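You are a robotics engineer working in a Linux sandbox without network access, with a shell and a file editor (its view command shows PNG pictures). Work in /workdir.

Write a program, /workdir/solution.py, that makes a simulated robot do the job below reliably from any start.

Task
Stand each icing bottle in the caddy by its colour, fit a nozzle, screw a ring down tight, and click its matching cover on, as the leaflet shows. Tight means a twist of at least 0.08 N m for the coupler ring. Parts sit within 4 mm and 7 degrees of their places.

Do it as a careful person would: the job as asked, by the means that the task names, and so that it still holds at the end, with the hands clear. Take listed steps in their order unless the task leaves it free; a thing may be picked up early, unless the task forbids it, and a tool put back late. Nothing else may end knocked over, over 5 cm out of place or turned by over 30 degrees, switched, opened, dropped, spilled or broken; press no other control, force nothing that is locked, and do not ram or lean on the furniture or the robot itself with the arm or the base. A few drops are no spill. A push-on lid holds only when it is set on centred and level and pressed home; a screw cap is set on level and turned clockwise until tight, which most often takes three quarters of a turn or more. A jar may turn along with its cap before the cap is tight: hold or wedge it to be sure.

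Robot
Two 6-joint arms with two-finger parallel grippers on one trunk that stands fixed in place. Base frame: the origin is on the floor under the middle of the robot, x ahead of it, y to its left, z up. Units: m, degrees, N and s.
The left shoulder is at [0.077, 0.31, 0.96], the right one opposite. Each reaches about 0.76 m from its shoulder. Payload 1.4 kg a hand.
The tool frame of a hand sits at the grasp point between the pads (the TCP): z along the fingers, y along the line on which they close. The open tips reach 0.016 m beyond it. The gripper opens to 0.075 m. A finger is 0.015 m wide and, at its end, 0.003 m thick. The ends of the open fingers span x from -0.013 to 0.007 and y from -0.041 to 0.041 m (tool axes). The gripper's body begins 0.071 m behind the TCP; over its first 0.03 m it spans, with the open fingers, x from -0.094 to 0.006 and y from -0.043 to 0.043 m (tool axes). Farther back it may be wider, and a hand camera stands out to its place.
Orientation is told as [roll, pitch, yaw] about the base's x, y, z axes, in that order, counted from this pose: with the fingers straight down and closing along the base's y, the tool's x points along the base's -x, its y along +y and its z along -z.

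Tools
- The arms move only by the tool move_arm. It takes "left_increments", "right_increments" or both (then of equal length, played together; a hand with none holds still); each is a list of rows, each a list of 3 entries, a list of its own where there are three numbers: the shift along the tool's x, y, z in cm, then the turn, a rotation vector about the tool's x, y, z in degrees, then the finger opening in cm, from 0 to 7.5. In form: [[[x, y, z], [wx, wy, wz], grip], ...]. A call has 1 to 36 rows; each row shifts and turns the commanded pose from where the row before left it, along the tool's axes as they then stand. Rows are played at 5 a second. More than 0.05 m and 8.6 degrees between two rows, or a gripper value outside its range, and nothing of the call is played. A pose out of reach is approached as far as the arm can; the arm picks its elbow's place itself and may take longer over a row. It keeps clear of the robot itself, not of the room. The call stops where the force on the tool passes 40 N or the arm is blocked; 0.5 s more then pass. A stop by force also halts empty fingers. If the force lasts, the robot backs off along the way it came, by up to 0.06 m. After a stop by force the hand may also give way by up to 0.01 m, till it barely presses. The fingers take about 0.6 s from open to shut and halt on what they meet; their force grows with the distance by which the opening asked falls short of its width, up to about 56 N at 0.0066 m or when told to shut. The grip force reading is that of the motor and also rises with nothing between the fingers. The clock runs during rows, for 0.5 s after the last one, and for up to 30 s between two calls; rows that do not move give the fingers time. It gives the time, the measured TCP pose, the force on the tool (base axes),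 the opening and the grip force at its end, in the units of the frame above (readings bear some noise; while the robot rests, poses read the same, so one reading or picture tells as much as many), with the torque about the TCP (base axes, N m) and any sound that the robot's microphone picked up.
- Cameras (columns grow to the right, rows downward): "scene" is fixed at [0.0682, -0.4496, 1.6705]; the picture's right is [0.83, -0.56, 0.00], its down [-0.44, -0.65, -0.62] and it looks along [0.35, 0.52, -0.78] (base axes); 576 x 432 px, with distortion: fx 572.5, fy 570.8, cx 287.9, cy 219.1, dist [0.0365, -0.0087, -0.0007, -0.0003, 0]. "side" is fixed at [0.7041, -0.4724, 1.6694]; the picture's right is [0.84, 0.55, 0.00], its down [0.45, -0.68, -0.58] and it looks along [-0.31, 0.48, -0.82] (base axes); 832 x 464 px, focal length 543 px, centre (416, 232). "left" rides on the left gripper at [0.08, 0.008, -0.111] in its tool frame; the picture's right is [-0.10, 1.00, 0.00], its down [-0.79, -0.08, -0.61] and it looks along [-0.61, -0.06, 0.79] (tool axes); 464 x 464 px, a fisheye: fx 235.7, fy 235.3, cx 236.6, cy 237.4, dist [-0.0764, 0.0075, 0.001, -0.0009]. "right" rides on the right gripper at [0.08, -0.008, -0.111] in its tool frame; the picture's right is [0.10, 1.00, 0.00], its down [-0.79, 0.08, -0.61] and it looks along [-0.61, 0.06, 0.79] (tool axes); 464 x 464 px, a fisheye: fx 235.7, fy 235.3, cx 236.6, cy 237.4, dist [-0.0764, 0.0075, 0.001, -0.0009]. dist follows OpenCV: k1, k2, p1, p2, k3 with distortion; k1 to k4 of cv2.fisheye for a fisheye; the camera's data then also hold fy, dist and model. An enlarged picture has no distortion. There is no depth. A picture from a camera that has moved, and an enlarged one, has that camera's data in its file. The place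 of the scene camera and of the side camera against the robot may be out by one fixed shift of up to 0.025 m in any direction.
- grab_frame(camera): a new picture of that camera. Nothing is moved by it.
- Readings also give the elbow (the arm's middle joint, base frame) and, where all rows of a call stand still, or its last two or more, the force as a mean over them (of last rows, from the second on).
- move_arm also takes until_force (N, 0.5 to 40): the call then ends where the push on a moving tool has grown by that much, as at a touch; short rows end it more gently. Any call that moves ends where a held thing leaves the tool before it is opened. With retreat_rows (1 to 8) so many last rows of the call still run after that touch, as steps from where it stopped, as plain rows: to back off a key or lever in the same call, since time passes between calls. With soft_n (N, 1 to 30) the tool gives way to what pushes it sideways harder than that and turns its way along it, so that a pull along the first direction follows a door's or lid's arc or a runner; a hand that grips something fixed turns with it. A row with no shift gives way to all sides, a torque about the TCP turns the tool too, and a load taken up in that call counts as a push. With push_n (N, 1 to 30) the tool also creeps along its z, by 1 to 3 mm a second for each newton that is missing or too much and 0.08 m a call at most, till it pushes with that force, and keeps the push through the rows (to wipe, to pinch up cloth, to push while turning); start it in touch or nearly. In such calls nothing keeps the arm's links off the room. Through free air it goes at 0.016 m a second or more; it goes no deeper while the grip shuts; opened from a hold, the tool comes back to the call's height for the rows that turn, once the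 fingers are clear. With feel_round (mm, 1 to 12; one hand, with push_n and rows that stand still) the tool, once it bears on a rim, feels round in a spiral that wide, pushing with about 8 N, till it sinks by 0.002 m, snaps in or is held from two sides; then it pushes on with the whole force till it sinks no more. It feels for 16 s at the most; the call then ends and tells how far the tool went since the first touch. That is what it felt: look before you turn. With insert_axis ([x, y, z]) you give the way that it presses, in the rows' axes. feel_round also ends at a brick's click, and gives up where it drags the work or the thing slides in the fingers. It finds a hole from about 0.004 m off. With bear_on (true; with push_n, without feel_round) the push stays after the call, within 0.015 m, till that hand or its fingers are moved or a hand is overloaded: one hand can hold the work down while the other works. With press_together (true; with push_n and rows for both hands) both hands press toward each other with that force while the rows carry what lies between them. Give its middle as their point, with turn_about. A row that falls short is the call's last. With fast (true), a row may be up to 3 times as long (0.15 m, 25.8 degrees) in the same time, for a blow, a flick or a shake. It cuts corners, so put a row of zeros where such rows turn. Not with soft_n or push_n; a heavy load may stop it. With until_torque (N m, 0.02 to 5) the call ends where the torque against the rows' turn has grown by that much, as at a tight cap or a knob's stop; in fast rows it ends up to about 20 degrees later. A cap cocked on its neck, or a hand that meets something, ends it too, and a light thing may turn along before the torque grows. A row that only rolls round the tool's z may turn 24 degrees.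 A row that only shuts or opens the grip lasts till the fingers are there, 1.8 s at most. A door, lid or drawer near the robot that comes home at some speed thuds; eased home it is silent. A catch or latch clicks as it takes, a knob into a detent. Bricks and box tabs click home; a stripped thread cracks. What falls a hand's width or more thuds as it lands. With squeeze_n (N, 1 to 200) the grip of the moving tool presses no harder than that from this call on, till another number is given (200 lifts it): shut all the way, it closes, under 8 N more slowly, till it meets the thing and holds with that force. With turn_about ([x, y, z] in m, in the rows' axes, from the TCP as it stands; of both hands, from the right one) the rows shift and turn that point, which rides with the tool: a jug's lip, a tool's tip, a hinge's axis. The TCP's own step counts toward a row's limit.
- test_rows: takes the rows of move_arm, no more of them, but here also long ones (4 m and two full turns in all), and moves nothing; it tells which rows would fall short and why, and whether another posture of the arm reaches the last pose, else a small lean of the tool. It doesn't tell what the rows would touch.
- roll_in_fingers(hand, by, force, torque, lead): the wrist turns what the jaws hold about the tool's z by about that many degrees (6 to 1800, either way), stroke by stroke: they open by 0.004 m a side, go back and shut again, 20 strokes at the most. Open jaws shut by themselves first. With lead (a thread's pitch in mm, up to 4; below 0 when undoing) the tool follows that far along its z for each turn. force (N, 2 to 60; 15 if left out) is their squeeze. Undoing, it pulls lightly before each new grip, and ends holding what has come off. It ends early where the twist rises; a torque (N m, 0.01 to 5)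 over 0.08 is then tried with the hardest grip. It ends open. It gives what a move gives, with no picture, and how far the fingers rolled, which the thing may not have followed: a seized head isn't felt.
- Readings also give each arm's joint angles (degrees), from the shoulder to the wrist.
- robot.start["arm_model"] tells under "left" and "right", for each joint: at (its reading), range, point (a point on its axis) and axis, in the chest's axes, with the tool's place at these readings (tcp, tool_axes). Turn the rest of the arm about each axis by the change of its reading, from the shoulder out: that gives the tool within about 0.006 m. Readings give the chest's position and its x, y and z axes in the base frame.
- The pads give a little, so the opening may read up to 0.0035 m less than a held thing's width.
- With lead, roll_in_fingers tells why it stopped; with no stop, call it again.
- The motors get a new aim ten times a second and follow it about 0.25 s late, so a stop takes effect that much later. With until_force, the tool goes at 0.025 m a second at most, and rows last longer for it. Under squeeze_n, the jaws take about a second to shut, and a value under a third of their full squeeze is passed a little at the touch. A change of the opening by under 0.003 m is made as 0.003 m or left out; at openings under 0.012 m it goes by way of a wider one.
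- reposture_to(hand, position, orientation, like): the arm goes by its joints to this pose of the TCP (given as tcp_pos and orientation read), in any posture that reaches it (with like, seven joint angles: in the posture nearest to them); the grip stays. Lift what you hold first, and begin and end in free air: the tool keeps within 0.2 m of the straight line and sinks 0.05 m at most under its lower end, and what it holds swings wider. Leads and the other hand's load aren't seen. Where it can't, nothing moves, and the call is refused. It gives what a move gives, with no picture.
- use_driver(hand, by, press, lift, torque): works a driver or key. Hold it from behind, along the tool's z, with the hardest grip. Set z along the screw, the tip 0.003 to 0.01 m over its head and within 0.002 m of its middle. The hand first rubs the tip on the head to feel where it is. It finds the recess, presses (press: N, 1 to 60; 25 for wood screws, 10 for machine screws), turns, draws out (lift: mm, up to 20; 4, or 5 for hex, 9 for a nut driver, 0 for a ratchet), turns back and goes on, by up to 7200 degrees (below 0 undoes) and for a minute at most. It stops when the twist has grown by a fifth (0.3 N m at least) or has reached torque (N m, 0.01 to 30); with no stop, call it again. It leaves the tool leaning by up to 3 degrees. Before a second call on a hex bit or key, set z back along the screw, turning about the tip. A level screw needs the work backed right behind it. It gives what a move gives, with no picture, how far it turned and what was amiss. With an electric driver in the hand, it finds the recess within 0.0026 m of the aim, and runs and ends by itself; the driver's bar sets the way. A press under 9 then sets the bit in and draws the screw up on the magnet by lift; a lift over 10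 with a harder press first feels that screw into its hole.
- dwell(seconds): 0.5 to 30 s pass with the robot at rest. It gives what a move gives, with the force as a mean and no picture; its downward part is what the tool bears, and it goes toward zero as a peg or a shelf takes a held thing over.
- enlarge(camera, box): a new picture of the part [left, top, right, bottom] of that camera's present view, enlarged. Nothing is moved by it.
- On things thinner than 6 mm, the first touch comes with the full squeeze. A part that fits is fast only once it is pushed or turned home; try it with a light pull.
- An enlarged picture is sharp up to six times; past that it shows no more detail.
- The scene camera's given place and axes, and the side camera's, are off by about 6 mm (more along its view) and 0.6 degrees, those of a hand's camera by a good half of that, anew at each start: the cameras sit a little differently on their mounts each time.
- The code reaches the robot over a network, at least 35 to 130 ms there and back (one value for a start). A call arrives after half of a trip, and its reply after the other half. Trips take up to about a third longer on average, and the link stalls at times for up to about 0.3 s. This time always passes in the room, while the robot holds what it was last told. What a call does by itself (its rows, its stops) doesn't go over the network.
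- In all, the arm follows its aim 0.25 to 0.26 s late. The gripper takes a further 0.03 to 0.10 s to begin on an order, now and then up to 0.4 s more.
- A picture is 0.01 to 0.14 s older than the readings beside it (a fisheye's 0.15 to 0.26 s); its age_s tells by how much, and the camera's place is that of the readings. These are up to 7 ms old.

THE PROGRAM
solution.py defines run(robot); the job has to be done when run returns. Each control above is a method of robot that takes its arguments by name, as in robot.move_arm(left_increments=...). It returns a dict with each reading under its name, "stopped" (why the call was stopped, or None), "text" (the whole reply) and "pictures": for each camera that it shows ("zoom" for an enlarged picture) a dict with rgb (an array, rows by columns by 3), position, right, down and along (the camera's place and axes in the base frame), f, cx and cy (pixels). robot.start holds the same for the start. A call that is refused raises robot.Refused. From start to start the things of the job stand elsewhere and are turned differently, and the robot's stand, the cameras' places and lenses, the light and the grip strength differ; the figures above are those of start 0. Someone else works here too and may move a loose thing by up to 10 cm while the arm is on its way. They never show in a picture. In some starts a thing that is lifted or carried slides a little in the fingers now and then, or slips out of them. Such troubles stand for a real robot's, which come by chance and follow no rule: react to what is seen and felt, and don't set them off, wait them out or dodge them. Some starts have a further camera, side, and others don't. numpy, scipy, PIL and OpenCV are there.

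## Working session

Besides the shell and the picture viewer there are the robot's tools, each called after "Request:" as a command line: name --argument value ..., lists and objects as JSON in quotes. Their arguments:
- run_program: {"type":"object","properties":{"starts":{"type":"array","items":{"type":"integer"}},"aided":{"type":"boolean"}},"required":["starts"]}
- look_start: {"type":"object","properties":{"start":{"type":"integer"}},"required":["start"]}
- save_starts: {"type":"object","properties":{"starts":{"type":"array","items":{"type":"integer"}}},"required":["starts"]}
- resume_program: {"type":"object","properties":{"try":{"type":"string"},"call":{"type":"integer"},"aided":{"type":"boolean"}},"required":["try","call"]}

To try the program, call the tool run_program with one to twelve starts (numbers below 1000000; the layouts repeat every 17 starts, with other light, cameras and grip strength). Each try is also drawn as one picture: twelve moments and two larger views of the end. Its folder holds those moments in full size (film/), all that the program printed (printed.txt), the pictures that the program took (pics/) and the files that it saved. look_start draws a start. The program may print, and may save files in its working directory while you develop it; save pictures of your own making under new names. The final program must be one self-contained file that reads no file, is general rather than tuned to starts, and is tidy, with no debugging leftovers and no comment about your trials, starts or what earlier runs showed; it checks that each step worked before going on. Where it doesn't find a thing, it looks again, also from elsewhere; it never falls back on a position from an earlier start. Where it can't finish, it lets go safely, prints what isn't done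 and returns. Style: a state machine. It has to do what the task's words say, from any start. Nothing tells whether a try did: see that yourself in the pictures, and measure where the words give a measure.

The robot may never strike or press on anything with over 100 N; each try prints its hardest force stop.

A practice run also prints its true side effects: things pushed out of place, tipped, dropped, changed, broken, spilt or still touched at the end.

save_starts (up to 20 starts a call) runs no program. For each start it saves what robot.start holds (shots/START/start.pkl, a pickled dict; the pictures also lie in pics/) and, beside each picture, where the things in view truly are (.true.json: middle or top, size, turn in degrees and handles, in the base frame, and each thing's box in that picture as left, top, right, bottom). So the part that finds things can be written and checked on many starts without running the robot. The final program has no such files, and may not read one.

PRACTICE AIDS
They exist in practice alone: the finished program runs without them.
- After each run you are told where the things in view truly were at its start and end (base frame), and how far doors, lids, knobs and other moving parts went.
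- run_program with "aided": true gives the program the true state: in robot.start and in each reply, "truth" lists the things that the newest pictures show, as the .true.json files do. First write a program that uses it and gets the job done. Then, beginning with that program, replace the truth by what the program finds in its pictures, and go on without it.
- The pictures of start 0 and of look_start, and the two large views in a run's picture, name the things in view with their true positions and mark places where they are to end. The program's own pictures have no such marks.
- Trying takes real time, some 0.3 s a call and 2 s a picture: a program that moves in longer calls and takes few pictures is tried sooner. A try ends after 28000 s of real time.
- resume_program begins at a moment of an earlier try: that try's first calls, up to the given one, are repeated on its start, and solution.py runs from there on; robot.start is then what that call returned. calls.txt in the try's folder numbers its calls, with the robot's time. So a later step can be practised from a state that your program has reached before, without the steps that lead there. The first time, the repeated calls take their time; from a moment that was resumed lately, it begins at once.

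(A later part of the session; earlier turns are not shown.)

```bash
cd /workdir && cat src/e_world.py src/f_plan.py
```

```text
# ---------------------------------------------------------------- the things on the table

class Part:
    """How one kind of part is handled, in mm and N.

    seat: its foot's height on what carries it; entry: how far above that it first meets it; pinch: the height
    at which it is held; width: its width there; toe: the height that the fingertips stay above.
    """

    def __init__(self, seat, entry, pinch, width, toe, squeeze, colours):
        self.seat, self.entry, self.pinch, self.width, self.toe = np.array([seat, entry, pinch, width, toe]) * MM
        self.squeeze, self.colours = squeeze, colours
        self.opening = self.width + 15 * MM


PARTS = {BOTTLE: Part(seat=8, entry=20, pinch=50, width=38, toe=3.5, squeeze=15, colours=range(4)),
         NOZZLE: Part(seat=84, entry=10, pinch=7, width=17, toe=4.8, squeeze=22, colours=range(OTHER + 1)),
         RING: Part(seat=80, entry=36, pinch=8.5, width=29, toe=3.5, squeeze=15, colours=[PALE]),
         COVER: Part(seat=105, entry=11, pinch=11.5, width=17, toe=3.5, squeeze=25, colours=range(4))}
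SEEN, HIDDEN, MISSING = "seen", "hidden", "missing"


class World:
    """The things, kept up to date from the hand cameras."""

    CELL = 0.01
    IN_HAND = np.array([0.5 * MM, 0.3 * MM, 0.5 * MM, 0.8 * DEG, 1.2 * DEG, 0])
    SLIDE = np.array([0.8 * MM, 0.2 * MM, 3 * MM, 2 * DEG, 8 * DEG, 0])
    FAR_SLIDE = np.array([8 * MM, 0.2 * MM, 12 * MM, 2 * DEG, 10 * DEG, 0])
    KNOCK = np.array([2 * MM, 0.2 * MM, 2.5 * MM, 2 * DEG, 8 * DEG, 0])

    def __init__(self, robot):
        self.link, self.belief = Link(robot), Belief()
        self.arms = self.left, self.right = [Arm(self.link, self.belief, side) for side in ("left", "right")]
        self.caddy, self.leaflet = Thing(self.belief, CADDY), Thing(self.belief, LEAFLET)
        self.parts = [Thing(self.belief, shape, k if shape in (BOTTLE, COVER) else None)
                      for shape in PARTS for k in range(4)]
        self.things = [self.caddy, self.leaflet] + self.parts
        xs, ys = (np.arange(low, high, self.CELL) for low, high in WORK_AREA.T)
        self.cells = mesh(xs, ys, [TABLE_Z]).reshape(len(xs), len(ys), 3)
        self.wood = np.zeros(self.cells.shape[:2], bool)
        self.placed = set()

    def other(self, arm):
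        return self.right if arm is self.left else self.left

    def known(self):
        return [thing for thing in self.things if thing.known]

    def unfound(self):
        return [thing for thing in self.things if thing.anchor is None]

    def solids(self, *skipped):
        return [(PLATE, Pose())] + [(thing.shape, thing.pose) for thing in self.known() if thing not in skipped]

    def view(self, arm, picture, *skipped):
        fingers = [(Fingers(each.opening), each.pose) for each in self.arms]
        return View(picture, arm.camera, fingers + self.solids(*skipped))

    # ---- following known things

    @staticmethod
    def floor(view, shape, centre):
        """What even a perfect fit leaves in doubt."""
        sight, pixel = centre - view.camera.p, view.pixel_size(centre)
        floor = np.diag(np.repeat([0.04 * MM + 0.15 * pixel, 0.1 * DEG + 0.2 * pixel / shape.span], 3) ** 2)
        floor[:3, :3] += np.outer(sight, sight) * ((0.8 * MM + 0.4 * pixel) / shape.span) ** 2
        floor[3:5, 3:5] += np.eye(2) * (0.8 * DEG) ** 2
        return floor

    def upsets(self, arm, view, thing):
        """Ways in which the thing may have been moved without going elsewhere.

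        Each is a doubt, a pose to try, and the quality and gain in quality that it takes to believe it.
        """
        least = thing.shape.least + 0.05
        if thing.holder is arm:
            return [(self.SLIDE, None, least, 0.12),
                    (self.FAR_SLIDE, sweep_slide(view, thing.shape, thing.pose, arm.pose), least, 0.25)]
        if thing.in_hand:
            return [(self.SLIDE, None, 0.72, 0.12)]
        if thing.holder:
            return [(sigmas(2, 1.5, 3, 0), None, least, 0.12)]
        return [(sigmas(6, 0.5, 0.2, 0 if thing.shape in PARTS else 3), None, least, 0.12)]

    def see(self, arm, picture, thing, guess=None):
        """Fits the thing to the picture and learns from it. Tells if it is SEEN, HIDDEN or MISSING."""
        shape, pose, centre = thing.shape, thing.pose, thing.middle
        view = self.view(arm, picture, thing)
        if view.pixel_size(centre) > shape.finest:
            return HIDDEN
        H = thing.sensitivity(centre) - arm.camera_sensitivity(centre)
        floor = self.floor(view, shape, centre)
        spread = H @ self.belief.P @ H.T + floor
        fit = view.fit(shape, pose, spread, guess)
        if fit is None or fit.share < (0.1 if thing.in_hand else 0.2):
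            return HIDDEN
        if fit.quality < 0.88 and fit.share > 0.35 and not guess:
            for doubt, start, least, gain in self.upsets(arm, view, thing):
                slack = H[:, thing.where] @ thing.root(doubt)
                loose = view.fit(shape, pose, spread + slack @ slack.T, start)
                if loose and loose.quality > max(least, fit.quality + gain):
                    thing.loosen(doubt)
                    fit = loose
        borne_out = fit.quality / shape.least * self.colour_fits(view, thing, fit.pose)
        if borne_out < np.interp(fit.share, [0.2, 0.55], [1.1, 0.85]):
            return MISSING if fit.share > 0.55 and borne_out < 0.7 else HIDDEN
        self.belief.update(H, fit, floor)
        return SEEN

    @staticmethod
    def colour_fits(view, thing, pose):
        return thing.colour is None or view.colour_of(thing.shape, pose) not in set(range(4)) - {thing.colour}

    def see_fingers(self, arm, picture):
        """Learns from the hand's own fingers how its camera sits, trying several depths along its view."""
        view, fingers, tool = View(picture, arm.camera), Fingers(arm.opening), arm.pose
        H = arm.sensitivity(tool.p) - arm.camera_sensitivity(tool.p)
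        floor = self.floor(view, fingers, tool.p)
        spread = H @ self.belief.P @ H.T + floor
        shifts = np.outer([0, -5, 5, -10, 10], view.camera.axis) * MM
        trials = [view.fit(fingers, tool.shifted(shift), spread) for shift in shifts]
        best = max(filter(None, trials), key=lambda fit: fit.quality, default=None)
        fit = best and view.fit(fingers, tool, spread, best.pose)
        if fit and fit.quality > 0.8:
            self.belief.update(H, fit, floor)

    def see_all(self, arm, picture):
        """Follows the caddy and the parts that the picture shows, and tells how each fared."""
        camera = arm.camera
        things = [thing for thing in self.known() if thing is not self.leaflet
                  and picture.shows(picture.project(camera.local(thing.middle)), -60)]
        things.sort(key=lambda thing: (thing.holder is not arm, -thing.shape.span))
        return {thing: self.see(arm, picture, thing) for thing in things}

    # ---- finding things

    def take_in(self, arm, picture):
        """Learns all that the picture shows: known things, moved or new ones, and the bare table."""
        if picture.lens and not any(part.holder is arm for part in self.parts):
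            self.see_fingers(arm, picture)
        if not self.oriented(arm, picture):
            return
        outcomes = self.see_all(arm, picture)
        for thing, outcome in outcomes.items():
            if outcome == MISSING and not thing.holder:
                thing.lose()
        if picture.lens:
            self.find_furniture(arm, picture)
        if self.caddy.known:
            for shape in (BOTTLE, RING, COVER, NOZZLE):
                self.find_parts(arm, picture, shape)
            view = self.view(arm, picture)
            near = np.linalg.norm(self.cells - view.camera.p, axis=-1) < 0.6
            self.wood |= near & (view.class_at(self.cells) == WOOD)

    def oriented(self, arm, picture):
        """Whether the arm's camera is placed well enough to follow things; the caddy gives its first bearings."""
        if arm not in self.placed and picture.lens:
            view = View(picture, arm.camera, [(Fingers(arm.opening), arm.pose)])
            for fit in self.trial_fits(arm, view, CADDY, sweep_caddy(view), sigmas(4, 1, 0.5, 3))[:1]:
                if fit.quality > CADDY.least + 0.15:
                    if self.caddy.known:
                        self.caddy.loosen(sigmas(1, 0, 0, 0.2))
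                        self.see(arm, picture, self.caddy, guess=fit.pose)
                    self.placed.add(arm)
        return arm in self.placed

    def trial_fits(self, arm, view, shape, poses, doubt):
        """Fits at these poses, the best first; the camera's own doubt counts too."""
        fits = []
        for pose in poses:
            centre = pose.apply(shape.middle)
            H = arm.camera_sensitivity(centre)
            fits.append(view.fit(shape, pose, H @ self.belief.P @ H.T + np.diag(doubt**2)))
        return sorted((fit for fit in fits if fit and fit.share > 0.5), key=lambda fit: -fit.quality)

    def adopt(self, arm, picture, thing, pose, doubt):
        """Takes the thing to be where the picture shows it, standing level at that pose's height."""
        thing.put(pose, doubt)
        if self.see(arm, picture, thing, guess=pose) != SEEN:
            thing.anchor = None

    @staticmethod
    def grounded(view, shape, pose, height):
        """The level pose at that height which looks the same from the camera."""
        centre, eye = pose.apply(shape.middle), view.camera.p
        centre = eye + (centre - eye) * (height + shape.middle[2] - eye[2]) / (centre - eye)[2]
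        return Pose(centre - shape.middle, rot(heading(pose.R[:, 0]) * UP))

    def find_furniture(self, arm, picture):
        for thing in (self.caddy, self.leaflet):
            if not thing.known and (thing is self.caddy or self.caddy.known):
                view, shape = self.view(arm, picture), thing.shape
                poses = sweep_caddy(view) if shape is CADDY else sweep_leaflet(view, self.caddy.pose)
                for fit in self.trial_fits(arm, view, shape, poses, sigmas(4, 1, 0.5, 3))[:1]:
                    if fit.quality > shape.least + 0.1:
                        pose = self.grounded(view, shape, fit.pose, TABLE_Z)
                        self.adopt(arm, picture, thing, pose, sigmas(25, 0.3, 0.1, 5))

    def find_parts(self, arm, picture, shape):
        wanted = [thing for thing in self.unfound() if thing.shape is shape]
        if not wanted or (picture.lens and shape is not BOTTLE):
            return
        view = self.view(arm, picture)
        poses = sweep_part(view, shape, [Pose(UP * (TABLE_Z + TRAY_Z) / 2)], PARTS[shape].colours)
        for fit in self.trial_fits(arm, view, shape, poses, sigmas(2, 2, 0.5, 0)):
            colour = view.colour_of(shape, fit.pose)
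            takers = [thing for thing in wanted if thing.anchor is None and thing.colour in (None, colour)]
            pose = self.grounded(view, shape, fit.pose, self.ground_under(view, shape, fit.pose))
            if takers and fit.quality > shape.least + 0.05 and self.room_for(shape, pose):
                self.adopt(arm, picture, takers[0], pose, sigmas(12, 1.0, 0.3, 0))

    @staticmethod
    def ground_under(view, shape, pose):
        """The height of the table or of the tray, by the colour round the part's foot."""
        around = Edges.circle(pose.p, shape.radius + 5 * MM, ANY, 4 * MM).points
        return TABLE_Z if (view.class_at(around) == WOOD).mean() > 0.35 else TRAY_Z

    def room_for(self, shape, pose):
        middle = pose.apply(shape.middle)[None]
        return all(t.shape.distance(t.pose.local(middle))[0] > shape.radius - 4 * MM for t in self.known())

    def small_parts_hint(self, arm, picture):
        """Where a whole picture seems to show rings, or None."""
        view = self.view(arm, picture)
        poses = sweep_part(view, RING, [Pose(UP * TRAY_Z)], [PALE])
        fits = self.trial_fits(arm, view, RING, poses, sigmas(2, 2, 0.5, 0))
        feet = [fit.pose.p for fit in fits if fit.quality > RING.least]
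        return np.median(feet[:4], 0) if feet else None

    def near_table(self, point):
        """Whether the table is known to reach near that point, or might for all that is known."""
        cells = self.cells[self.wood] if self.wood.any() else self.cells.reshape(-1, 3)
        return (np.linalg.norm(cells - point, axis=1) < 0.12).sum() > 15

    def free_spots(self):
        """Places on the bare table, away from its edges and from all things."""
        inland = cv2.distanceTransform(np.pad(self.wood, 1).astype(np.uint8), cv2.DIST_L2, 5)[1:-1, 1:-1]
        spots = self.cells[::2, ::2][inland[::2, ::2] * self.CELL > 0.045]
        for thing in self.known():
            if not thing.in_hand:
                spots = spots[thing.shape.distance(thing.pose.local(spots)) > 0.05]
        return spots


# ---------------------------------------------------------------- choosing arms, grasps and routes

TRAVEL_Z = 0.912


def hand_points(opening):
    """Points over the hand in the tool frame, and the room that each needs."""
    half, balls = opening / MM / 2, []
    for z in np.arange(16, -57, -6):
        thick = np.interp(z, [-56, -30, -10, 0, 16], [26, 15.7, 7.5, 5.7, 3])
        back = min(-7, -8 - 0.92 * (12 - z))
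        for x, y in ((6, 0), (6, thick), (back, 2), ((6 + back) / 2, 1 + thick / 2)):
            balls += [(x, half + y, z, 0), (x, -half - y, z, 0)]
    balls += [(x, y, z, 10) for x, y, z in mesh(np.linspace(-85, -3, 6), np.linspace(-34, 34, 5), [-76, -95])]
    balls += [(80, 0, -111, 24), (55, 0, -118, 16), (30, 0, -125, 16)]
    balls += [(-44, 0, -131, 45), (-83, 8, -166, 45), (-46, -9, -240, 45)]
    balls = np.array(balls) * MM
    return balls[:, :3], balls[:, 3] + 1.5 * MM + 0.035 * np.linalg.norm(balls[:, :3] - PINCH, axis=1)


def hold_for(shape, tilt):
    """The pose, in the tool frame, of an upright part that is held with the hand tilted."""
    height = max(PARTS[shape].pinch, PARTS[shape].toe + (4 * np.cos(tilt) + 6.5 * abs(np.sin(tilt))) * MM)
    return hand_at(UP * height, attitude(0, tilt)).inverse()


class Site:
    """Where a part's foot is taken from or set down.

    rise: how far it goes straight up from there; push: the force that it takes there; lean: how far its top
    leans away from the hand when it is let go.
    """

    def __init__(self, shape, foot, rise=0.022, push=0, lean=0):
        self.shape, self.foot, self.rise, self.push, self.lean = shape, foot, rise, push, lean

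    def tool(self, hold, yaw):
        ground = Pose(self.foot.p, turn_onto(UP, self.foot.axis) @ rot(yaw * UP))
        return ground @ self.shape.leaning(self.lean) @ squared(hold).inverse()

    def standoff(self, hold, yaw):
        """The hand drawn back along its fingers till they are clear of the part."""
        back = self.shape.height - PARTS[self.shape].pinch + 16 * MM
        return self.tool(hold, yaw) @ Pose([0, 0, -back])


class Grasp:
    def __init__(self, arm, hold, yaw, score):
        self.arm, self.hold, self.yaw, self.score = arm, hold, yaw, score
        self.tilt = np.arctan2(-hold.axis[0], -hold.axis[2])


class Planner:
    """Rates hand poses against the arms' reach and the things as they stand now."""

    TILTS = np.array([16, 8, 24, 0, 31, 37, 42, -9]) * DEG
    SWINGS = np.array([0, 15, -15, 30, -30, 45, -45, 60, -60, 80, -80]) * DEG

    def __init__(self, world, least_margin=2 * DEG, liked_swing=0):
        self.world, self.least_margin, self.liked_swing, self.rated = world, least_margin, liked_swing, {}
        self.solids = world.solids(*(part for part in world.parts if part.in_hand))

    def clearance(self, tool, hand, site=None):
        """The least spare room round the hand. Parts stacked at the site may be touched."""
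        points, room = tool.apply(hand[0]), hand[1]
        least = (points[:, 2] - room - TRAY_Z - 5 * MM)[room > 3 * MM].min()
        for shape, pose in self.solids:
            local = pose.local(points)
            near = np.linalg.norm(local - shape.middle, axis=1) < shape.span + room + 0.015
            if shape in PARTS and site and np.linalg.norm((pose.p - site.foot.p)[:2]) < 0.012:
                continue
            near |= shape is LEAFLET
            if near.any():
                least = min(least, (shape.distance(local[near]) - room[near]).min())
        return least

    def rate(self, arm, site, poses, hand):
        """A score of up to 2 for these poses, or None if one of them won't do."""
        margin = room = 1.0
        for pose in poses:
            margin = min(margin, arm.margin(pose, site.push if pose is poses[0] else 0))
            if margin < self.least_margin:
                return None
        for pose in poses + [poses[0].nudged(poses[0].twist_to(poses[-1]) / 2)]:
            room = min(room, self.clearance(pose, hand, site))
            if room < 0:
                return None
        return min(margin / (14 * DEG), 1) + min(room / (6 * MM), 1)

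    def rate_yaw(self, arm, site, hold, yaw):
        tool = site.tool(hold, yaw)
        return self.rate(arm, site, [tool, tool.shifted(site.rise * UP), site.standoff(hold, yaw)],
                         hand_points(PARTS[site.shape].opening))

    def grasp(self, arm, site, hold):
        """The best way to have the part at the site with that hold, or None."""
        best = None
        if arm.range(site.foot.p) < 0.72:
            for swing in sorted(self.SWINGS, key=lambda swing: abs(swing - self.liked_swing)):
                cost = 0.5 * abs(swing - self.liked_swing)
                if best and best.score > 2 - cost:
                    break
                yaw = arm.bearing(site.foot.p) + swing
                score = self.rate_yaw(arm, site, hold, yaw)
                if score is not None and (best is None or score - cost > best.score):
                    best = Grasp(arm, hold, yaw, score - cost)
        return best

    def grasps(self, site):
        """The best grasp at the site for each arm and tilt that has one."""
        if site not in self.rated:
            found = {(arm, tilt): self.grasp(arm, site, hold_for(site.shape, tilt))
                     for arm in self.world.arms for tilt in self.TILTS}
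            self.rated[site] = {key: grasp for key, grasp in found.items() if grasp}
        return self.rated[site]

    def direct(self, source, target):
        """The grasp at the source that also serves best at the target, or None; it needs no spot between."""
        options = []
        for (arm, tilt), there in self.grasps(target).items():
            here = self.grasps(source).get((arm, tilt))
            if here:
                score = min(here.score, there.score) + 0.1 * (here.score + there.score) - 0.7 * abs(tilt - 15 * DEG)
                options.append(Grasp(arm, here.hold, here.yaw, score))
        return max(options, key=lambda grasp: grasp.score, default=None), None

    def relay(self, source, target):
        """A grasp at the source, and a free spot from which the part can be taken anew for the target."""
        firsts, seconds = (sorted(self.grasps(site).values(), key=lambda g: -g.score) for site in (source, target))
        spots = self.world.free_spots()
        options = []
        for first in firsts[:4]:
            for second in seconds[:4]:
                misfit = sum(self.range_misfit(grasp, spots) for grasp in (first, second))
                misfit += 0.1 * np.linalg.norm(spots - source.foot.p, axis=1)
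                for spot in spots[np.argsort(misfit)[:12:3]]:
                    site = Site(source.shape, Pose(spot))
                    legs = [self.grasp(grasp.arm, site, grasp.hold) for grasp in (first, second)]
                    if all(legs):
                        options.append((min(grasp.score for grasp in legs + [first, second]), first, site))
                        break
            if options and max(option[0] for option in options) > 1.3:
                break
        return max(options, key=lambda option: option[0], default=(0, None, None))[1:]

    @staticmethod
    def range_misfit(grasp, spots):
        """How far the spots lie from the range that suits the grasp's tilt."""
        ranges = np.linalg.norm((spots - grasp.arm.chain.base)[:, :2], axis=1)
        return np.maximum(np.abs(ranges - 0.33 - 0.22 * grasp.tilt) - 0.05, 0)

    def resting_place(self, arm, part):
        """A free spot at which the arm can stand the part that it holds, leaning as little as may be; or None."""
        spots, grasp = self.world.free_spots(), Grasp(arm, part.own, 0, 0)
        misfit = self.range_misfit(grasp, spots) + 0.1 * np.linalg.norm(spots - part.pose.p, axis=1)
        for lean in np.sign(grasp.tilt) * np.array([0, 7, 14, 21, 35, 50]) * DEG:
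            for spot in spots[np.argsort(misfit)[:60:4]]:
                site = Site(part.shape, Pose(spot), lean=lean)
                if self.grasp(arm, site, part.own):
                    return site
        return None

    def stroke(self, site):
        """The grasp that turns a ring farthest at a time with the elbow well bent, and its first and last yaw."""
        step, options = 7.5 * DEG, []
        hand = hand_points(PARTS[RING].opening)
        for (arm, tilt), grasp in self.grasps(site).items():
            ends, least_bend = [], min(39 * DEG, arm.posture(site.tool(grasp.hold, grasp.yaw))[2] - 7 * DEG)
            for way in (step, -step):
                yaw = grasp.yaw
                while abs(yaw + way - grasp.yaw) < 62 * DEG:
                    tool = site.tool(grasp.hold, yaw + way)
                    if not self.rate(arm, site, [tool], hand) or arm.posture(tool)[2] < least_bend:
                        break
                    yaw += way
                ends.append(yaw)
            score = min(ends[0] - ends[1], 100 * DEG) + 0.3 * grasp.score - 0.8 * abs(tilt - 10 * DEG)
            options.append((score, grasp, *ends))
        return max(options, key=lambda option: option[0], default=(0, None, 0, 0))[1:]

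    # ---- routes

    @staticmethod
    def within_reach(arm, pose):
        """The pose, tilted about the pinch as little as it takes to be in reach; or None."""
        pinch = pose.apply(PINCH)
        outwards = np.cross(flat(arm.bearing(pinch)), UP)
        for tilt in (0, 5, -5, 10, -10, 16, -16, 22, -22, 30, -30, 38):
            tilted = pose.turned(tilt * DEG * outwards, pinch)
            if arm.margin(tilted) > 2.5 * DEG:
                return tilted
        return None

    @staticmethod
    def arc(arm, start, goal, pull):
        """Poses that swing the hand round the arm's post from start to goal, drawn in by pull on the way."""
        (a, b), base = (pose.apply(PINCH) for pose in (start, goal)), arm.chain.base
        sweep = wrap(arm.bearing(b) - arm.bearing(a))
        twist = rotvec(rot(-sweep * UP) @ goal.R @ start.R.T)
        count = int(max(np.linalg.norm(b - a) / 0.06, np.linalg.norm(twist) / (16 * DEG))) + 1
        poses = []
        for share in np.arange(1, count + 1) / count:
            radius = arm.range(a) + share * (arm.range(b) - arm.range(a)) - pull * np.sin(np.pi * share)
            pinch = base * [1, 1, 0] + radius * flat(arm.bearing(a) + share * sweep)
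            pinch[2] = a[2] + share * (b[2] - a[2])
            poses.append(hand_at(pinch, rot(share * sweep * UP) @ rot(share * twist) @ start.R))
        return poses

    def route(self, arm, goal):
        """Poses that lift the hand to travelling height and bring it over the goal."""
        hand = hand_points(arm.grip)
        for part in self.world.parts:
            if part.holder is arm:
                rims = [Edges.circle(UP * z, r, ANY, 0.01).points for r, z in part.shape.outline]
                skin = part.own.apply(np.vstack(rims))
                hand = np.vstack([hand[0], skin]), np.r_[hand[1], np.full(len(skin), 3 * MM)]
        for extra, pull in ((0, 0), (0, 0.06), (0.025, 0.03), (0.025, 0.12), (0.06, 0.08)):
            start, end = (pose.shifted(UP * max(TRAVEL_Z + extra - pose.apply(PINCH)[2], 0))
                          for pose in (arm.pose, goal))
            climb = start.p - arm.pose.p
            lift = [arm.pose.shifted(share * climb) for share in (0.35, 0.7, 1.0) if climb[2] > 0.004]
            poses = [self.within_reach(arm, pose) for pose in lift + self.arc(arm, start, end, pull)]
            if all(poses) and all(self.clearance(pose, hand) > 0 for pose in poses[len(lift):]):
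                return poses
        raise Trouble(f"there is no clear way for the {arm.side} arm")
```

```bash
cd /workdir && sed -n 1,270p src/g_job.py
```

```text
# ---------------------------------------------------------------- the job

class Job:
    """The state machine. Each state is a method that does one step, checks it and returns the next state."""

    OUTLOOKS = (("left", [0.30, 0.33, 0.95], 0, 22), ("left", [0.38, 0.18, 0.96], -10, 30),
                ("right", [0.33, -0.20, 0.95], 15, 24))
    PITCH, THREAD = 2.5 * MM, 900 * DEG
    RING_DOWN = 74 * MM
    AMPLE_MARGIN = 3.5 * DEG
    AIMS = np.array([0, 0, 0, -2, 2]) * MM                  # outwards from the place, at each try
    SWINGS = np.array([0, 0, 30, -30, 0, 60, -60]) * DEG    # of the hand from the arm's bearing, at each try
    MOST_TRIES, MOST_TROUBLES, MOST_SEARCHES = 12, 60, 3

    def __init__(self, robot):
        self.world = World(robot)
        self.arm = self.world.left
        self.spotter = self.part = self.grasp = self.spot = self.step = None
        self.parked, self.tries, self.searches, self.turned = set(), Counter(), Counter(), Counter()
        self.troubles, self.failures, self.hint = 0, 0, None

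    def run(self):
        state = self.survey
        while state:
            try:
                state = state()
            except (Trouble, ValueError, cv2.error) as trouble:
                print(f"{state.__name__}: {trouble}")
                self.troubles += 1
                self.tries[self.step] += 1
                state = self.recover if self.troubles < self.MOST_TROUBLES + self.MOST_TRIES else self.finish

    # ---- what stands where

    def seated(self, shape, colour):
        """The part of that shape that sits on the stack of that colour, or None."""
        if shape is BOTTLE:
            return next((t for t in self.world.parts if t.holder is self.world.caddy and t.colour == colour), None)
        bottle = self.seated(BOTTLE, colour)
        return next((t for t in self.world.parts if bottle and t.holder is bottle and t.shape is shape), None)

    def done(self, shape, colour):
        part = self.seated(shape, colour)
        return part is not None and (part.fast or shape in (BOTTLE, NOZZLE))

    def open_steps(self):
        """The steps of the leaflet's earliest stage that are still to be done and can be."""
        colours = range(4)
        for shape in PARTS:
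            steps = [(shape, c) for c in colours if not self.done(shape, c) and self.tries[shape, c] < self.MOST_TRIES]
            if steps:
                return steps
            colours = [c for c in colours if self.done(shape, c)]
        return []

    def seat_of(self, shape, colour):
        """What carries the part of that step, and the part's place on it."""
        if shape is BOTTLE:
            return self.world.caddy, Pose([CADDY.HOLES[colour], 0, CADDY.FLOOR])
        return self.seated(BOTTLE, colour), Pose(UP * PARTS[shape].seat)

    def seat_site(self, shape, colour):
        carrier, place = self.seat_of(shape, colour)
        if not carrier.known:
            raise Trouble("the caddy is not where it was")
        return Site(shape, carrier.pose @ place, PARTS[shape].entry + 12 * MM, 30 if shape is COVER else 0)

    def destination(self):
        return self.spot or self.seat_site(*self.step)

    @staticmethod
    def site_of(part):
        if not part.known:
            raise Trouble(f"the {part} is not where it was")
        return Site(part.shape, part.pose, push=24 if part.holder else 0)

    # ---- moving and looking

    def planner(self, *least_margin):
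        """A planner that comes from another side when the step has failed more than once."""
        return Planner(self.world, *least_margin, liked_swing=self.SWINGS[self.tries[self.step] % len(self.SWINGS)])

    def travel(self, arm, goal):
        """Takes one arm over the goal at travelling height, with the other one out of its way."""
        self.park(self.world.other(arm))
        self.parked.discard(arm)
        self.arm, self.spotter = arm, None
        arm.go(*Planner(self.world).route(arm, goal), rest=1)

    def park(self, arm):
        if arm not in self.parked:
            goal = hand_at([0.25, 0.46 * arm.sign, 0.96], attitude(0, 8 * DEG))
            arm.go(*Planner(self.world).route(arm, goal))
            self.parked.add(arm)

    def watch(self, point):
        """Sets the idle hand where its camera sees the point from the side, past its own fingers."""
        arm = self.world.other(self.arm)
        pinch = np.array([0.25, arm.sign * np.clip(arm.sign * point[1] + 0.36, 0.2, 0.46), 0.94])
        yaw = heading(point - pinch + [0.09, 0, 0]) + arm.sign * 40 * DEG
        self.parked.discard(arm)
        arm.grip = 0.015
        arm.go(*Planner(self.world).route(arm, hand_at(pinch, attitude(yaw, 10 * DEG))), rest=1)
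        self.spotter = arm

    def overlook(self, point):
        """Puts the nearer hand's camera where it sees that point well."""
        arm = min(self.world.arms, key=lambda arm: arm.range(point) + (0 if arm is self.arm else 0.08))
        reach, yaw = np.clip(arm.range(point) - 0.09, 0.19, 0.46), arm.bearing(point)
        pinch = np.r_[(arm.chain.base + reach * flat(yaw))[:2], TRAVEL_Z + 0.01]
        pinch[0], arm.grip = max(pinch[0], 0.2), 0.075
        self.travel(arm, hand_at(pinch, attitude(yaw, np.interp(reach, [0.19, 0.3, 0.46], [5, 22, 30]) * DEG)))
        return arm

    def look(self, point, radius, *needed):
        """Enlarged pictures round the point, which have to show the needed things. Tells how each thing fared."""
        outcomes = defaultdict(lambda: HIDDEN)
        for arm in filter(None, (self.arm, self.spotter)):
            for thing, outcome in self.world.see_all(arm, arm.photograph(point, radius)).items():
                if outcomes[thing] == HIDDEN:
                    outcomes[thing] = outcome
        for thing in needed:
            if outcomes[thing] != SEEN:
                raise Trouble(f"the {thing} is not seen where it should be")
        return outcomes

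    def glide(self, pose_at, start, end, step=4 * MM, true_to=None):
        """Moves through pose_at(gap) in small steps. Returns the gap that is left if something is in the way."""
        arm = self.arm
        for gap in np.linspace(start, end, int(np.ceil((start - end) / step - 0.01)) + 1)[1:]:
            if not arm.go(pose_at(gap), step=0.006):
                return (arm.pose.p - pose_at(0).p) @ unit(pose_at(1).p - pose_at(0).p)
        for _ in range(3 if true_to else 0):
            miss = arm.pose.apply(PINCH) - pose_at(end).apply(PINCH)
            if np.linalg.norm(miss * [1, 1, 0.4]) < true_to or not arm.go(pose_at(end)):
                break
        return None

    def sink(self, pose_at, gap):
        """Lowers the hand through pose_at(gap) till it is down or held up. Returns the gap that is left."""
        arm = self.arm
        while True:
            gap -= 3 * MM
            arm.follow(arm.readings_for([pose_at(gap)]), step=0.006)
            left = (arm.pose.apply(PINCH) - pose_at(0).apply(PINCH))[2]
            if left < 1.4 * MM:
                return left
            if arm.blocked or left - gap > 6.5 * MM:
                arm.follow(arm.readings_for([pose_at(left)]), step=0.008)
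                return left

    def holds(self, part):
        return -3.8 * MM < self.arm.opening - PARTS[part.shape].width < 1.0 * MM

    def check_hold(self):
        if not self.holds(self.part):
            raise Trouble(f"the {self.part} is not between the fingers")

    # ---- states: finding things and choosing the next step

    def survey(self):
        world = self.world
        for side, pinch, yaw, tilt in self.OUTLOOKS:
            arm = getattr(world, side)
            arm.grip = 0.075
            self.travel(arm, hand_at(pinch, attitude(yaw * DEG, tilt * DEG)))
            picture = arm.photograph()
            world.take_in(arm, picture)
        self.hint = world.small_parts_hint(arm, picture)
        return self.choose

    def likely_place(self, thing):
        """Where to begin looking: where the thing was last, or among its like."""
        if thing.last_place is not None:
            return thing.last_place
        small = thing.shape in (NOZZLE, RING, COVER)
        alike = [t.pose.p for t in self.world.known() if (t.shape in (NOZZLE, RING, COVER)) == small]
        if alike:
            return np.mean(alike, 0)
        return self.hint if small and self.hint is not None else WORK_AREA.mean(0) * [1, 0]

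    def sought(self):
        return [thing for thing in self.world.unfound() if self.searches[thing] < self.MOST_SEARCHES]

    def search(self):
        """Looks the table over, patch by patch, outwards from where the thing is likely to be."""
        world, thing = self.world, self.sought()[0]
        self.searches[thing] += 1
        centre = np.r_[self.likely_place(thing)[:2], TRAY_Z]
        shifts = mesh(np.arange(-4, 5), np.arange(-8, 9), [0]) * 0.14 @ rot(self.searches[thing] * 0.5 * UP)
        patches = [centre + shift for shift in sorted(shifts, key=np.linalg.norm)]
        patches = [np.r_[max(patch[0], 0.27), patch[1:]] for patch in patches if in_work_area(patch)]
        for patch in filter(world.near_table, patches):
            arm = self.overlook(patch)
            world.take_in(arm, arm.photograph())
            if thing.shape in (NOZZLE, RING, COVER):
                world.take_in(arm, arm.photograph(patch, 0.125))
            if thing.anchor is not None:
                self.searches[thing] = 0
                break
        return self.choose

    def choose(self):
        self.step = self.part = self.spot = None
        if self.troubles >= self.MOST_TROUBLES:
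            return self.finish
        if self.sought():
            return self.search
        steps = sorted(self.open_steps(), key=self.tries.__getitem__)
        if not steps or not self.world.caddy.known:
            return self.finish
        for self.step in steps:
            self.part = self.seated(*self.step)
            if self.part:
                return self.screw
        right = self.world.right
        targets = {step: self.seat_site(*step) for step in steps}
        sources = {t: self.site_of(t) for t in self.world.known() if t.shape is steps[0][0] and not t.holder}
        pairs = [(step, part) for step in steps for part in sources if part.colour in (None, step[1])]
        pairs.sort(key=lambda pair: (self.tries[pair[0]], -right.range(targets[pair[0]].foot.p),
                                     -right.range(pair[1].pose.p)))
        self.step = steps[0]
        for planner in (self.planner(self.AMPLE_MARGIN), self.planner()):
            for way in (planner.direct, planner.relay):
                for self.step, self.part in pairs:
                    self.grasp, self.spot = way(sources[self.part], targets[self.step])
                    if self.grasp:
                        return self.fetch
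        self.step, self.part = steps[0], None
        raise Trouble(f"there is no way to bring a {steps[0][0].name} to its place")

    # ---- states: bringing a part

    def reach_for(self):
        """Brings the open fingers round the part, looking three times on the way."""
        part, grasp, world = self.part, self.grasp, self.world
        arm, shape, planned = grasp.arm, part.shape, part.pose.p
        arm.grip = PARTS[shape].opening
        self.travel(arm, self.site_of(part).standoff(grasp.hold, grasp.yaw))
        whole = shape is BOTTLE or part.holder
        world.take_in(arm, arm.photograph() if whole else arm.photograph(part.middle, 0.075))
        site = self.site_of(part)
        moved = np.linalg.norm(site.foot.p - planned) > 0.02
        if moved or not Planner(world).rate_yaw(arm, site, grasp.hold, grasp.yaw):
            raise Trouble(f"things have moved round the {part}")
        if shape is not BOTTLE:
            self.watch(part.middle)
        if not arm.go(site.standoff(grasp.hold, grasp.yaw), step=0.02, rest=1):
            raise Trouble(f"something is in the way over the {part}")

        def pose_at(gap):
            return self.site_of(part).tool(grasp.hold, grasp.yaw) @ Pose([0, 0, -gap])

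        radius, gap = min(shape.span + 0.02, 0.06), np.linalg.norm(arm.pose.p - pose_at(0).p)
        if self.look(part.middle, radius)[part] != SEEN and not part.holder:
            part.lose()
            raise Trouble(f"the {part} is not where it was")
        left = self.glide(pose_at, gap, 5 * MM, step=9 * MM)
        if left is None:
            if self.look(part.middle, radius)[part] == MISSING:
                raise Trouble(f"the {part} is not where it was")
            left = self.glide(pose_at, 5 * MM, 0, step=3 * MM, true_to=1.1 * MM)
        if left is not None:
            raise Trouble(f"the fingers are held up at the {part}")

    def fetch(self):
        self.reach_for()
        arm, part = self.arm, self.part
```

```bash
cd /workdir && sed -n 271,540p src/g_job.py
```

```text
        arm.set_grip(0, squeeze_n=PARTS[part.shape].squeeze)
        self.check_hold()
        part.grip(arm, self.world.IN_HAND)
        self.failures, self.world.link.heard = 0, ""
        arm.go(arm.pose.shifted(UP * 0.022), step=0.008, rest=1)
        self.check_hold()
        self.look(part.middle, min(part.shape.span + 0.012, 0.06))
        return self.carry

    def carry(self):
        arm, part, site = self.arm, self.part, self.destination()
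        self.grasp = self.planner().grasp(arm, site, part.own)
        if self.grasp is None:
            self.spot = Planner(self.world).resting_place(arm, part)
            if self.spot is None:
                raise Trouble(f"the {part} cannot be set down as it is held")
            return self.carry
        self.travel(arm, site.tool(part.own, self.grasp.yaw).shifted(site.rise * UP))
        self.check_hold()
        self.world.take_in(arm, arm.photograph())
        moved = np.linalg.norm(self.destination().foot.p - site.foot.p) > 0.015
        if moved or not Planner(self.world).rate_yaw(arm, self.destination(), part.own, self.grasp.yaw):
            raise Trouble(f"things have moved where the {part} is to go")
        if self.spot:
            return self.set_down
        self.watch(site.foot.p)
        return self.lower

    def lower(self):
        """Lines the held part up with its place by sight and lowers it till it rests there."""
        arm, part, entry = self.arm, self.part, PARTS[self.part.shape].entry
        aim = self.AIMS[self.tries[self.step] % len(self.AIMS)] * flat(self.grasp.yaw)

        def pose_at(gap):
            return self.destination().tool(part.own, self.grasp.yaw).shifted(aim + gap * UP)

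        def line_up(gap, *needed):
            for _ in range(3):
                self.check_hold()
                low, high = self.destination().foot.p - UP * 0.02, part.pose.apply(UP * min(part.shape.height, 0.06))
                self.look((low + high) / 2, np.linalg.norm(high - low) / 2 + 0.022, part, *needed)
                miss = arm.pose.apply(PINCH) - pose_at(gap).apply(PINCH)
                if np.linalg.norm(miss[:2]) < 3 * MM or not arm.go(pose_at(gap), step=0.006):
                    break

        gap, left = entry + 14 * MM, None
        if not arm.go(pose_at(gap + 4 * MM), pose_at(gap), step=0.015, rest=1):
            raise Trouble(f"something is in the way under the {part}")
        line_up(gap, self.seat_of(*self.step)[0])
        for stop in [entry + 5 * MM] + [12 * MM] * int(entry > 30 * MM):
            left = self.glide(pose_at, gap, stop, step=3.5 * MM) if left is None else left
            if left is None:
                line_up(stop)
                gap = stop - 3 * MM
                left = self.glide(pose_at, stop, gap, true_to=1.0 * MM)
        left = self.sink(pose_at, gap) if left is None else left
        if left > 3.5 * MM:
            raise Trouble(f"the {part} is held up {left / MM:.0f} mm over its place")
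        return self.press if part.shape is COVER else self.release

    def set_down(self):
        """Lowers the held part onto the free spot till it rests there, to be taken anew."""
        part = self.part

        def pose_at(gap):
            return self.spot.tool(part.own, self.grasp.yaw).shifted(gap * UP)

        if self.arm.go(pose_at(28 * MM), pose_at(24 * MM), step=0.015, rest=1):
            self.look(part.middle, part.shape.span + 0.025)
            self.sink(pose_at, 24 * MM)
        return self.release

    def release(self):
        arm, part, site = self.arm, self.part, self.destination()
        hold = part.own
        arm.set_grip(PARTS[part.shape].opening)
        if self.spot:
            part.put(site.foot, sigmas(2.5, 0.5, 0.5, 0))
        else:
            carrier, place = self.seat_of(*self.step)
            self.world.caddy.loosen(sigmas(0.7, 0, 0, 0.3))
            carrier.loosen(sigmas(0.7, 0, 0.2, 0))
            part.put(place, sigmas(1.3, 1.5, 2.5, 0), carrier)
        arm.go(arm.pose @ Pose([0, 0, -0.006]), site.standoff(hold, self.grasp.yaw), step=0.012, rest=1)
        return self.inspect

    def inspect(self):
        """Checks that the part stands at its place."""
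        part = self.part
        centre = part.middle if self.spot else part.pose.p + UP * (0.035 if part.shape is BOTTLE else -0.004)
        radius = 0.062 if part.shape is BOTTLE else 0.045
        if self.look(centre, radius)[part] != SEEN:
            self.overlook(centre)
            self.watch(centre)
            if self.look(centre, radius)[part] != SEEN and not part.fast:
                part.lose()
                raise Trouble(f"the {part} is not seen where it was set down")
        if not self.spot:
            carrier, place = self.seat_of(*self.step)
            miss = part.own.p - place.p
            askew = np.linalg.norm(miss[:2]) > 3.2 * MM or abs(miss[2]) > 3 * MM or part.own.axis[2] < np.cos(5.5 * DEG)
            if askew and not part.fast:
                part.put(part.pose, sigmas(1.5, 1.5, 2, 0))
                raise Trouble(f"the {part} does not sit right")
            part.put(Pose(np.r_[part.own.p[:2], place.p[2]]), sigmas(0.5, 0.3, 0.4, 0), carrier)
        return self.choose

    # ---- states: fastening

    def bear(self, rest, force, asked):
        """Presses down from that reading till the force is felt, without creeping sideways.

        Returns the force that had to be asked for, and the shift that keeps the hand in its place.
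        """
        arm, shift = self.arm, np.zeros(3)
        for _ in range(3):
            arm.follow([arm.pressing(rest.shifted(shift), asked)], step=0.007, rest=1)
            short, creep = force - arm.value("force")[2], arm.creep(rest)
            if short < 2.0 and np.linalg.norm(creep) < 3 * MM:
                break
            asked, shift = asked + max(short, 0), shift - 0.7 * creep
        return asked, shift

    def press(self):
        """Pushes the held cover straight down, ever harder and with a grip to match, till it clicks."""
        arm, cover = self.arm, self.part
        aim = rest = arm.readings_for([self.destination().tool(cover.own, self.grasp.yaw)])[0]
        for asked in np.arange(4, 46, 3.0):
            force = arm.value("force")[2]
            if self.clicked() or force > 32.5:
                break
            if force > 20:
                arm.set_grip(0, squeeze_n=force + 8)
            if arm.play([arm.pressing(aim, asked)], step=0.004, rest=1):
                break
            aim = aim.shifted(-0.7 * arm.creep(rest))
        arm.play([rest], step=0.006, rest=1)
        if not self.clicked():
            raise Trouble(f"the {cover} does not click")
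        return self.release

    def clicked(self):
        """Whether the held part is a cover that has been heard to go home, which makes it fast."""
        self.part.fast = self.part.shape is COVER and not self.spot and "snap" in self.world.link.heard
        return self.part.fast

    def swing(self, start, end):
        """True tool poses that turn the hand about the ring from one yaw to another."""
        site, count = self.site_of(self.part), int(abs(end - start) / (7.6 * DEG)) + 1
        return [site.tool(self.grasp.hold, yaw) for yaw in np.linspace(start, end, count + 1)[1:]]

    def twist(self, angle, force, asked, **options):
        """One stroke: grips the ring, bears down, turns it clockwise and lets go.

        Returns how far the hand turned, whether the torque stopped it, and the push that had to be asked for.
        """
        arm, ring = self.arm, self.part
        arm.set_grip(0, squeeze_n=200 if force > 15 else 28)
        self.check_hold()
        start, centre = arm.pose, ring.middle
        sink = min(self.PITCH / (2 * np.pi), max(ring.own.p[2] - self.RING_DOWN, 0) / angle) * UP

        def readings_at(turns):
            return arm.readings_for([start.turned(-turn * UP, centre).shifted(-turn * sink) for turn in turns])

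        path = readings_at(np.linspace(0, angle, int(angle / (7 * DEG)) + 2))
        asked, shift = self.bear(path[0], force, asked)
        flexed = path[0].twist_to(arm.read)
        stop = arm.play([arm.pressing(read.shifted(shift), asked) for read in path[1:]], **options)
        if stop and "torque" not in stop:
            raise Trouble(f"the {arm.side} arm stopped: {stop}")
        turned = -rotvec(arm.pose.R @ start.R.T)[2]
        rest = readings_at([turned])[0] if stop else path[-1]
        if stop:
            # The stop makes the flexed hand's reading the command, so the arm springs outwards with the bottle.
            arm.command = rest.nudged(flexed)
            arm.play([rest], step=0.009, rest=1)
            arm.command = arm.read
        arm.play([rest], step=0.009)
        arm.set_grip(PARTS[RING].width + 11 * MM)
        ring.anchor = ring.anchor.shifted(-turned * sink)
        ring.loosen(sigmas(0.05, 0.3, 0.1, 0))
        ring.holder.loosen(sigmas(0.6, 0, 0.1, 0))
        self.world.caddy.loosen(sigmas(0.5, 0, 0, 0.15))
        return turned, stop is not None, asked

    def screw(self):
        """Runs the ring down its thread, then turns it till it resists, bearing down so that the bottle stays."""
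        ring = self.part
        self.grasp, first, last = self.planner(self.AMPLE_MARGIN).stroke(self.site_of(ring))
        if self.grasp is None or first - last < 14 * DEG:
            raise Trouble("no hand can turn the ring")
        self.reach_for()
        arm, yaw, asked, stops, strokes = self.arm, self.grasp.yaw, {}, 0, 0
        while stops < 3:
            if self.turned[ring] > 2.2 * self.THREAD:
                self.turned[ring] = self.THREAD
                raise Trouble("the ring does not come tight")
            arm.go(*self.swing(yaw, first))
            if strokes % 2:
                self.look(ring.pose.p, 0.04)
            self.glide(lambda gap: self.site_of(ring).tool(self.grasp.hold, first), 0, 0, true_to=1.0 * MM)
            force, options = 12, {}
            if self.turned[ring] > self.THREAD - 70 * DEG:
                force = 20 + 3 * int(np.clip((self.turned[ring] - self.THREAD) / (150 * DEG), 0, 2))
                options = {"until_torque": 0.12 if stops < 2 else 0.26}
            angle = first - last if stops < 2 else min(first - last, 45 * DEG)
            turned, stopped, asked[force] = self.twist(angle, force, asked.get(force, force), **options)
            stops = stops + 1 if stopped or stops == 2 else 0
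            self.turned[ring] += turned
            yaw, strokes = first - turned, strokes + 1
        arm.go(*self.swing(yaw, self.grasp.yaw))
        arm.grip = PARTS[RING].opening
        arm.go(self.site_of(ring).standoff(self.grasp.hold, self.grasp.yaw), step=0.012, rest=1)
        ring.loosen(sigmas(0.3, 1.5, 2, 0))
        self.look(ring.pose.p, 0.045, ring)
        if ring.own.p[2] > self.RING_DOWN + 2 * MM or ring.own.axis[2] < np.cos(5.5 * DEG):
            raise Trouble("the ring resists before it is down")
        ring.fast = True
        return self.choose

    # ---- states: trouble and the end

    def recover(self):
        """Gets the hand out of whatever went wrong, with the part if it still has it."""
        arm, part = self.arm, self.part
        arm.play([arm.read], step=0.008)
        if part and part.holder is arm:
            if self.holds(part):
                if self.clicked():
                    return self.release
                part.loosen(self.world.KNOCK)
                self.failures += 1
                if self.failures >= 2 or self.troubles >= self.MOST_TROUBLES:
                    self.spot = Planner(self.world).resting_place(arm, part)
                if self.failures < self.MOST_TRIES:
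                    return self.carry
                arm.play([arm.read.shifted((TABLE_Z - part.pose.p[2]) * UP)], step=0.005, until_force=8)
            part.lose()
        elif part and part.known and not part.holder:
            part.loosen(sigmas(2, 0.5, 0.5, 0))
        if arm.grip < 0.01 and arm.opening > 3 * MM:
            arm.set_grip(min(arm.opening + 15 * MM, 0.075))
        if arm.pose.p[2] < TRAVEL_Z - 0.02:
            arm.play([arm.read @ Pose([0, 0, -0.03])], step=0.012, rest=1)
        return self.choose

    def finish(self):
        for arm in sorted(self.world.arms, key=lambda arm: arm is not self.arm):
            try:
                self.park(arm)
            except Trouble as trouble:
                print(f"finish: {trouble}")
        undone = [f"{shape.name} of the {COLOUR_NAMES[c]} stack" for shape in PARTS for c in range(4)
                  if not self.done(shape, c)]
        print("Not done: " + ", ".join(undone) if undone else "All four bottles are fitted.")
        return None


def run(robot):
    Job(robot).run()
```

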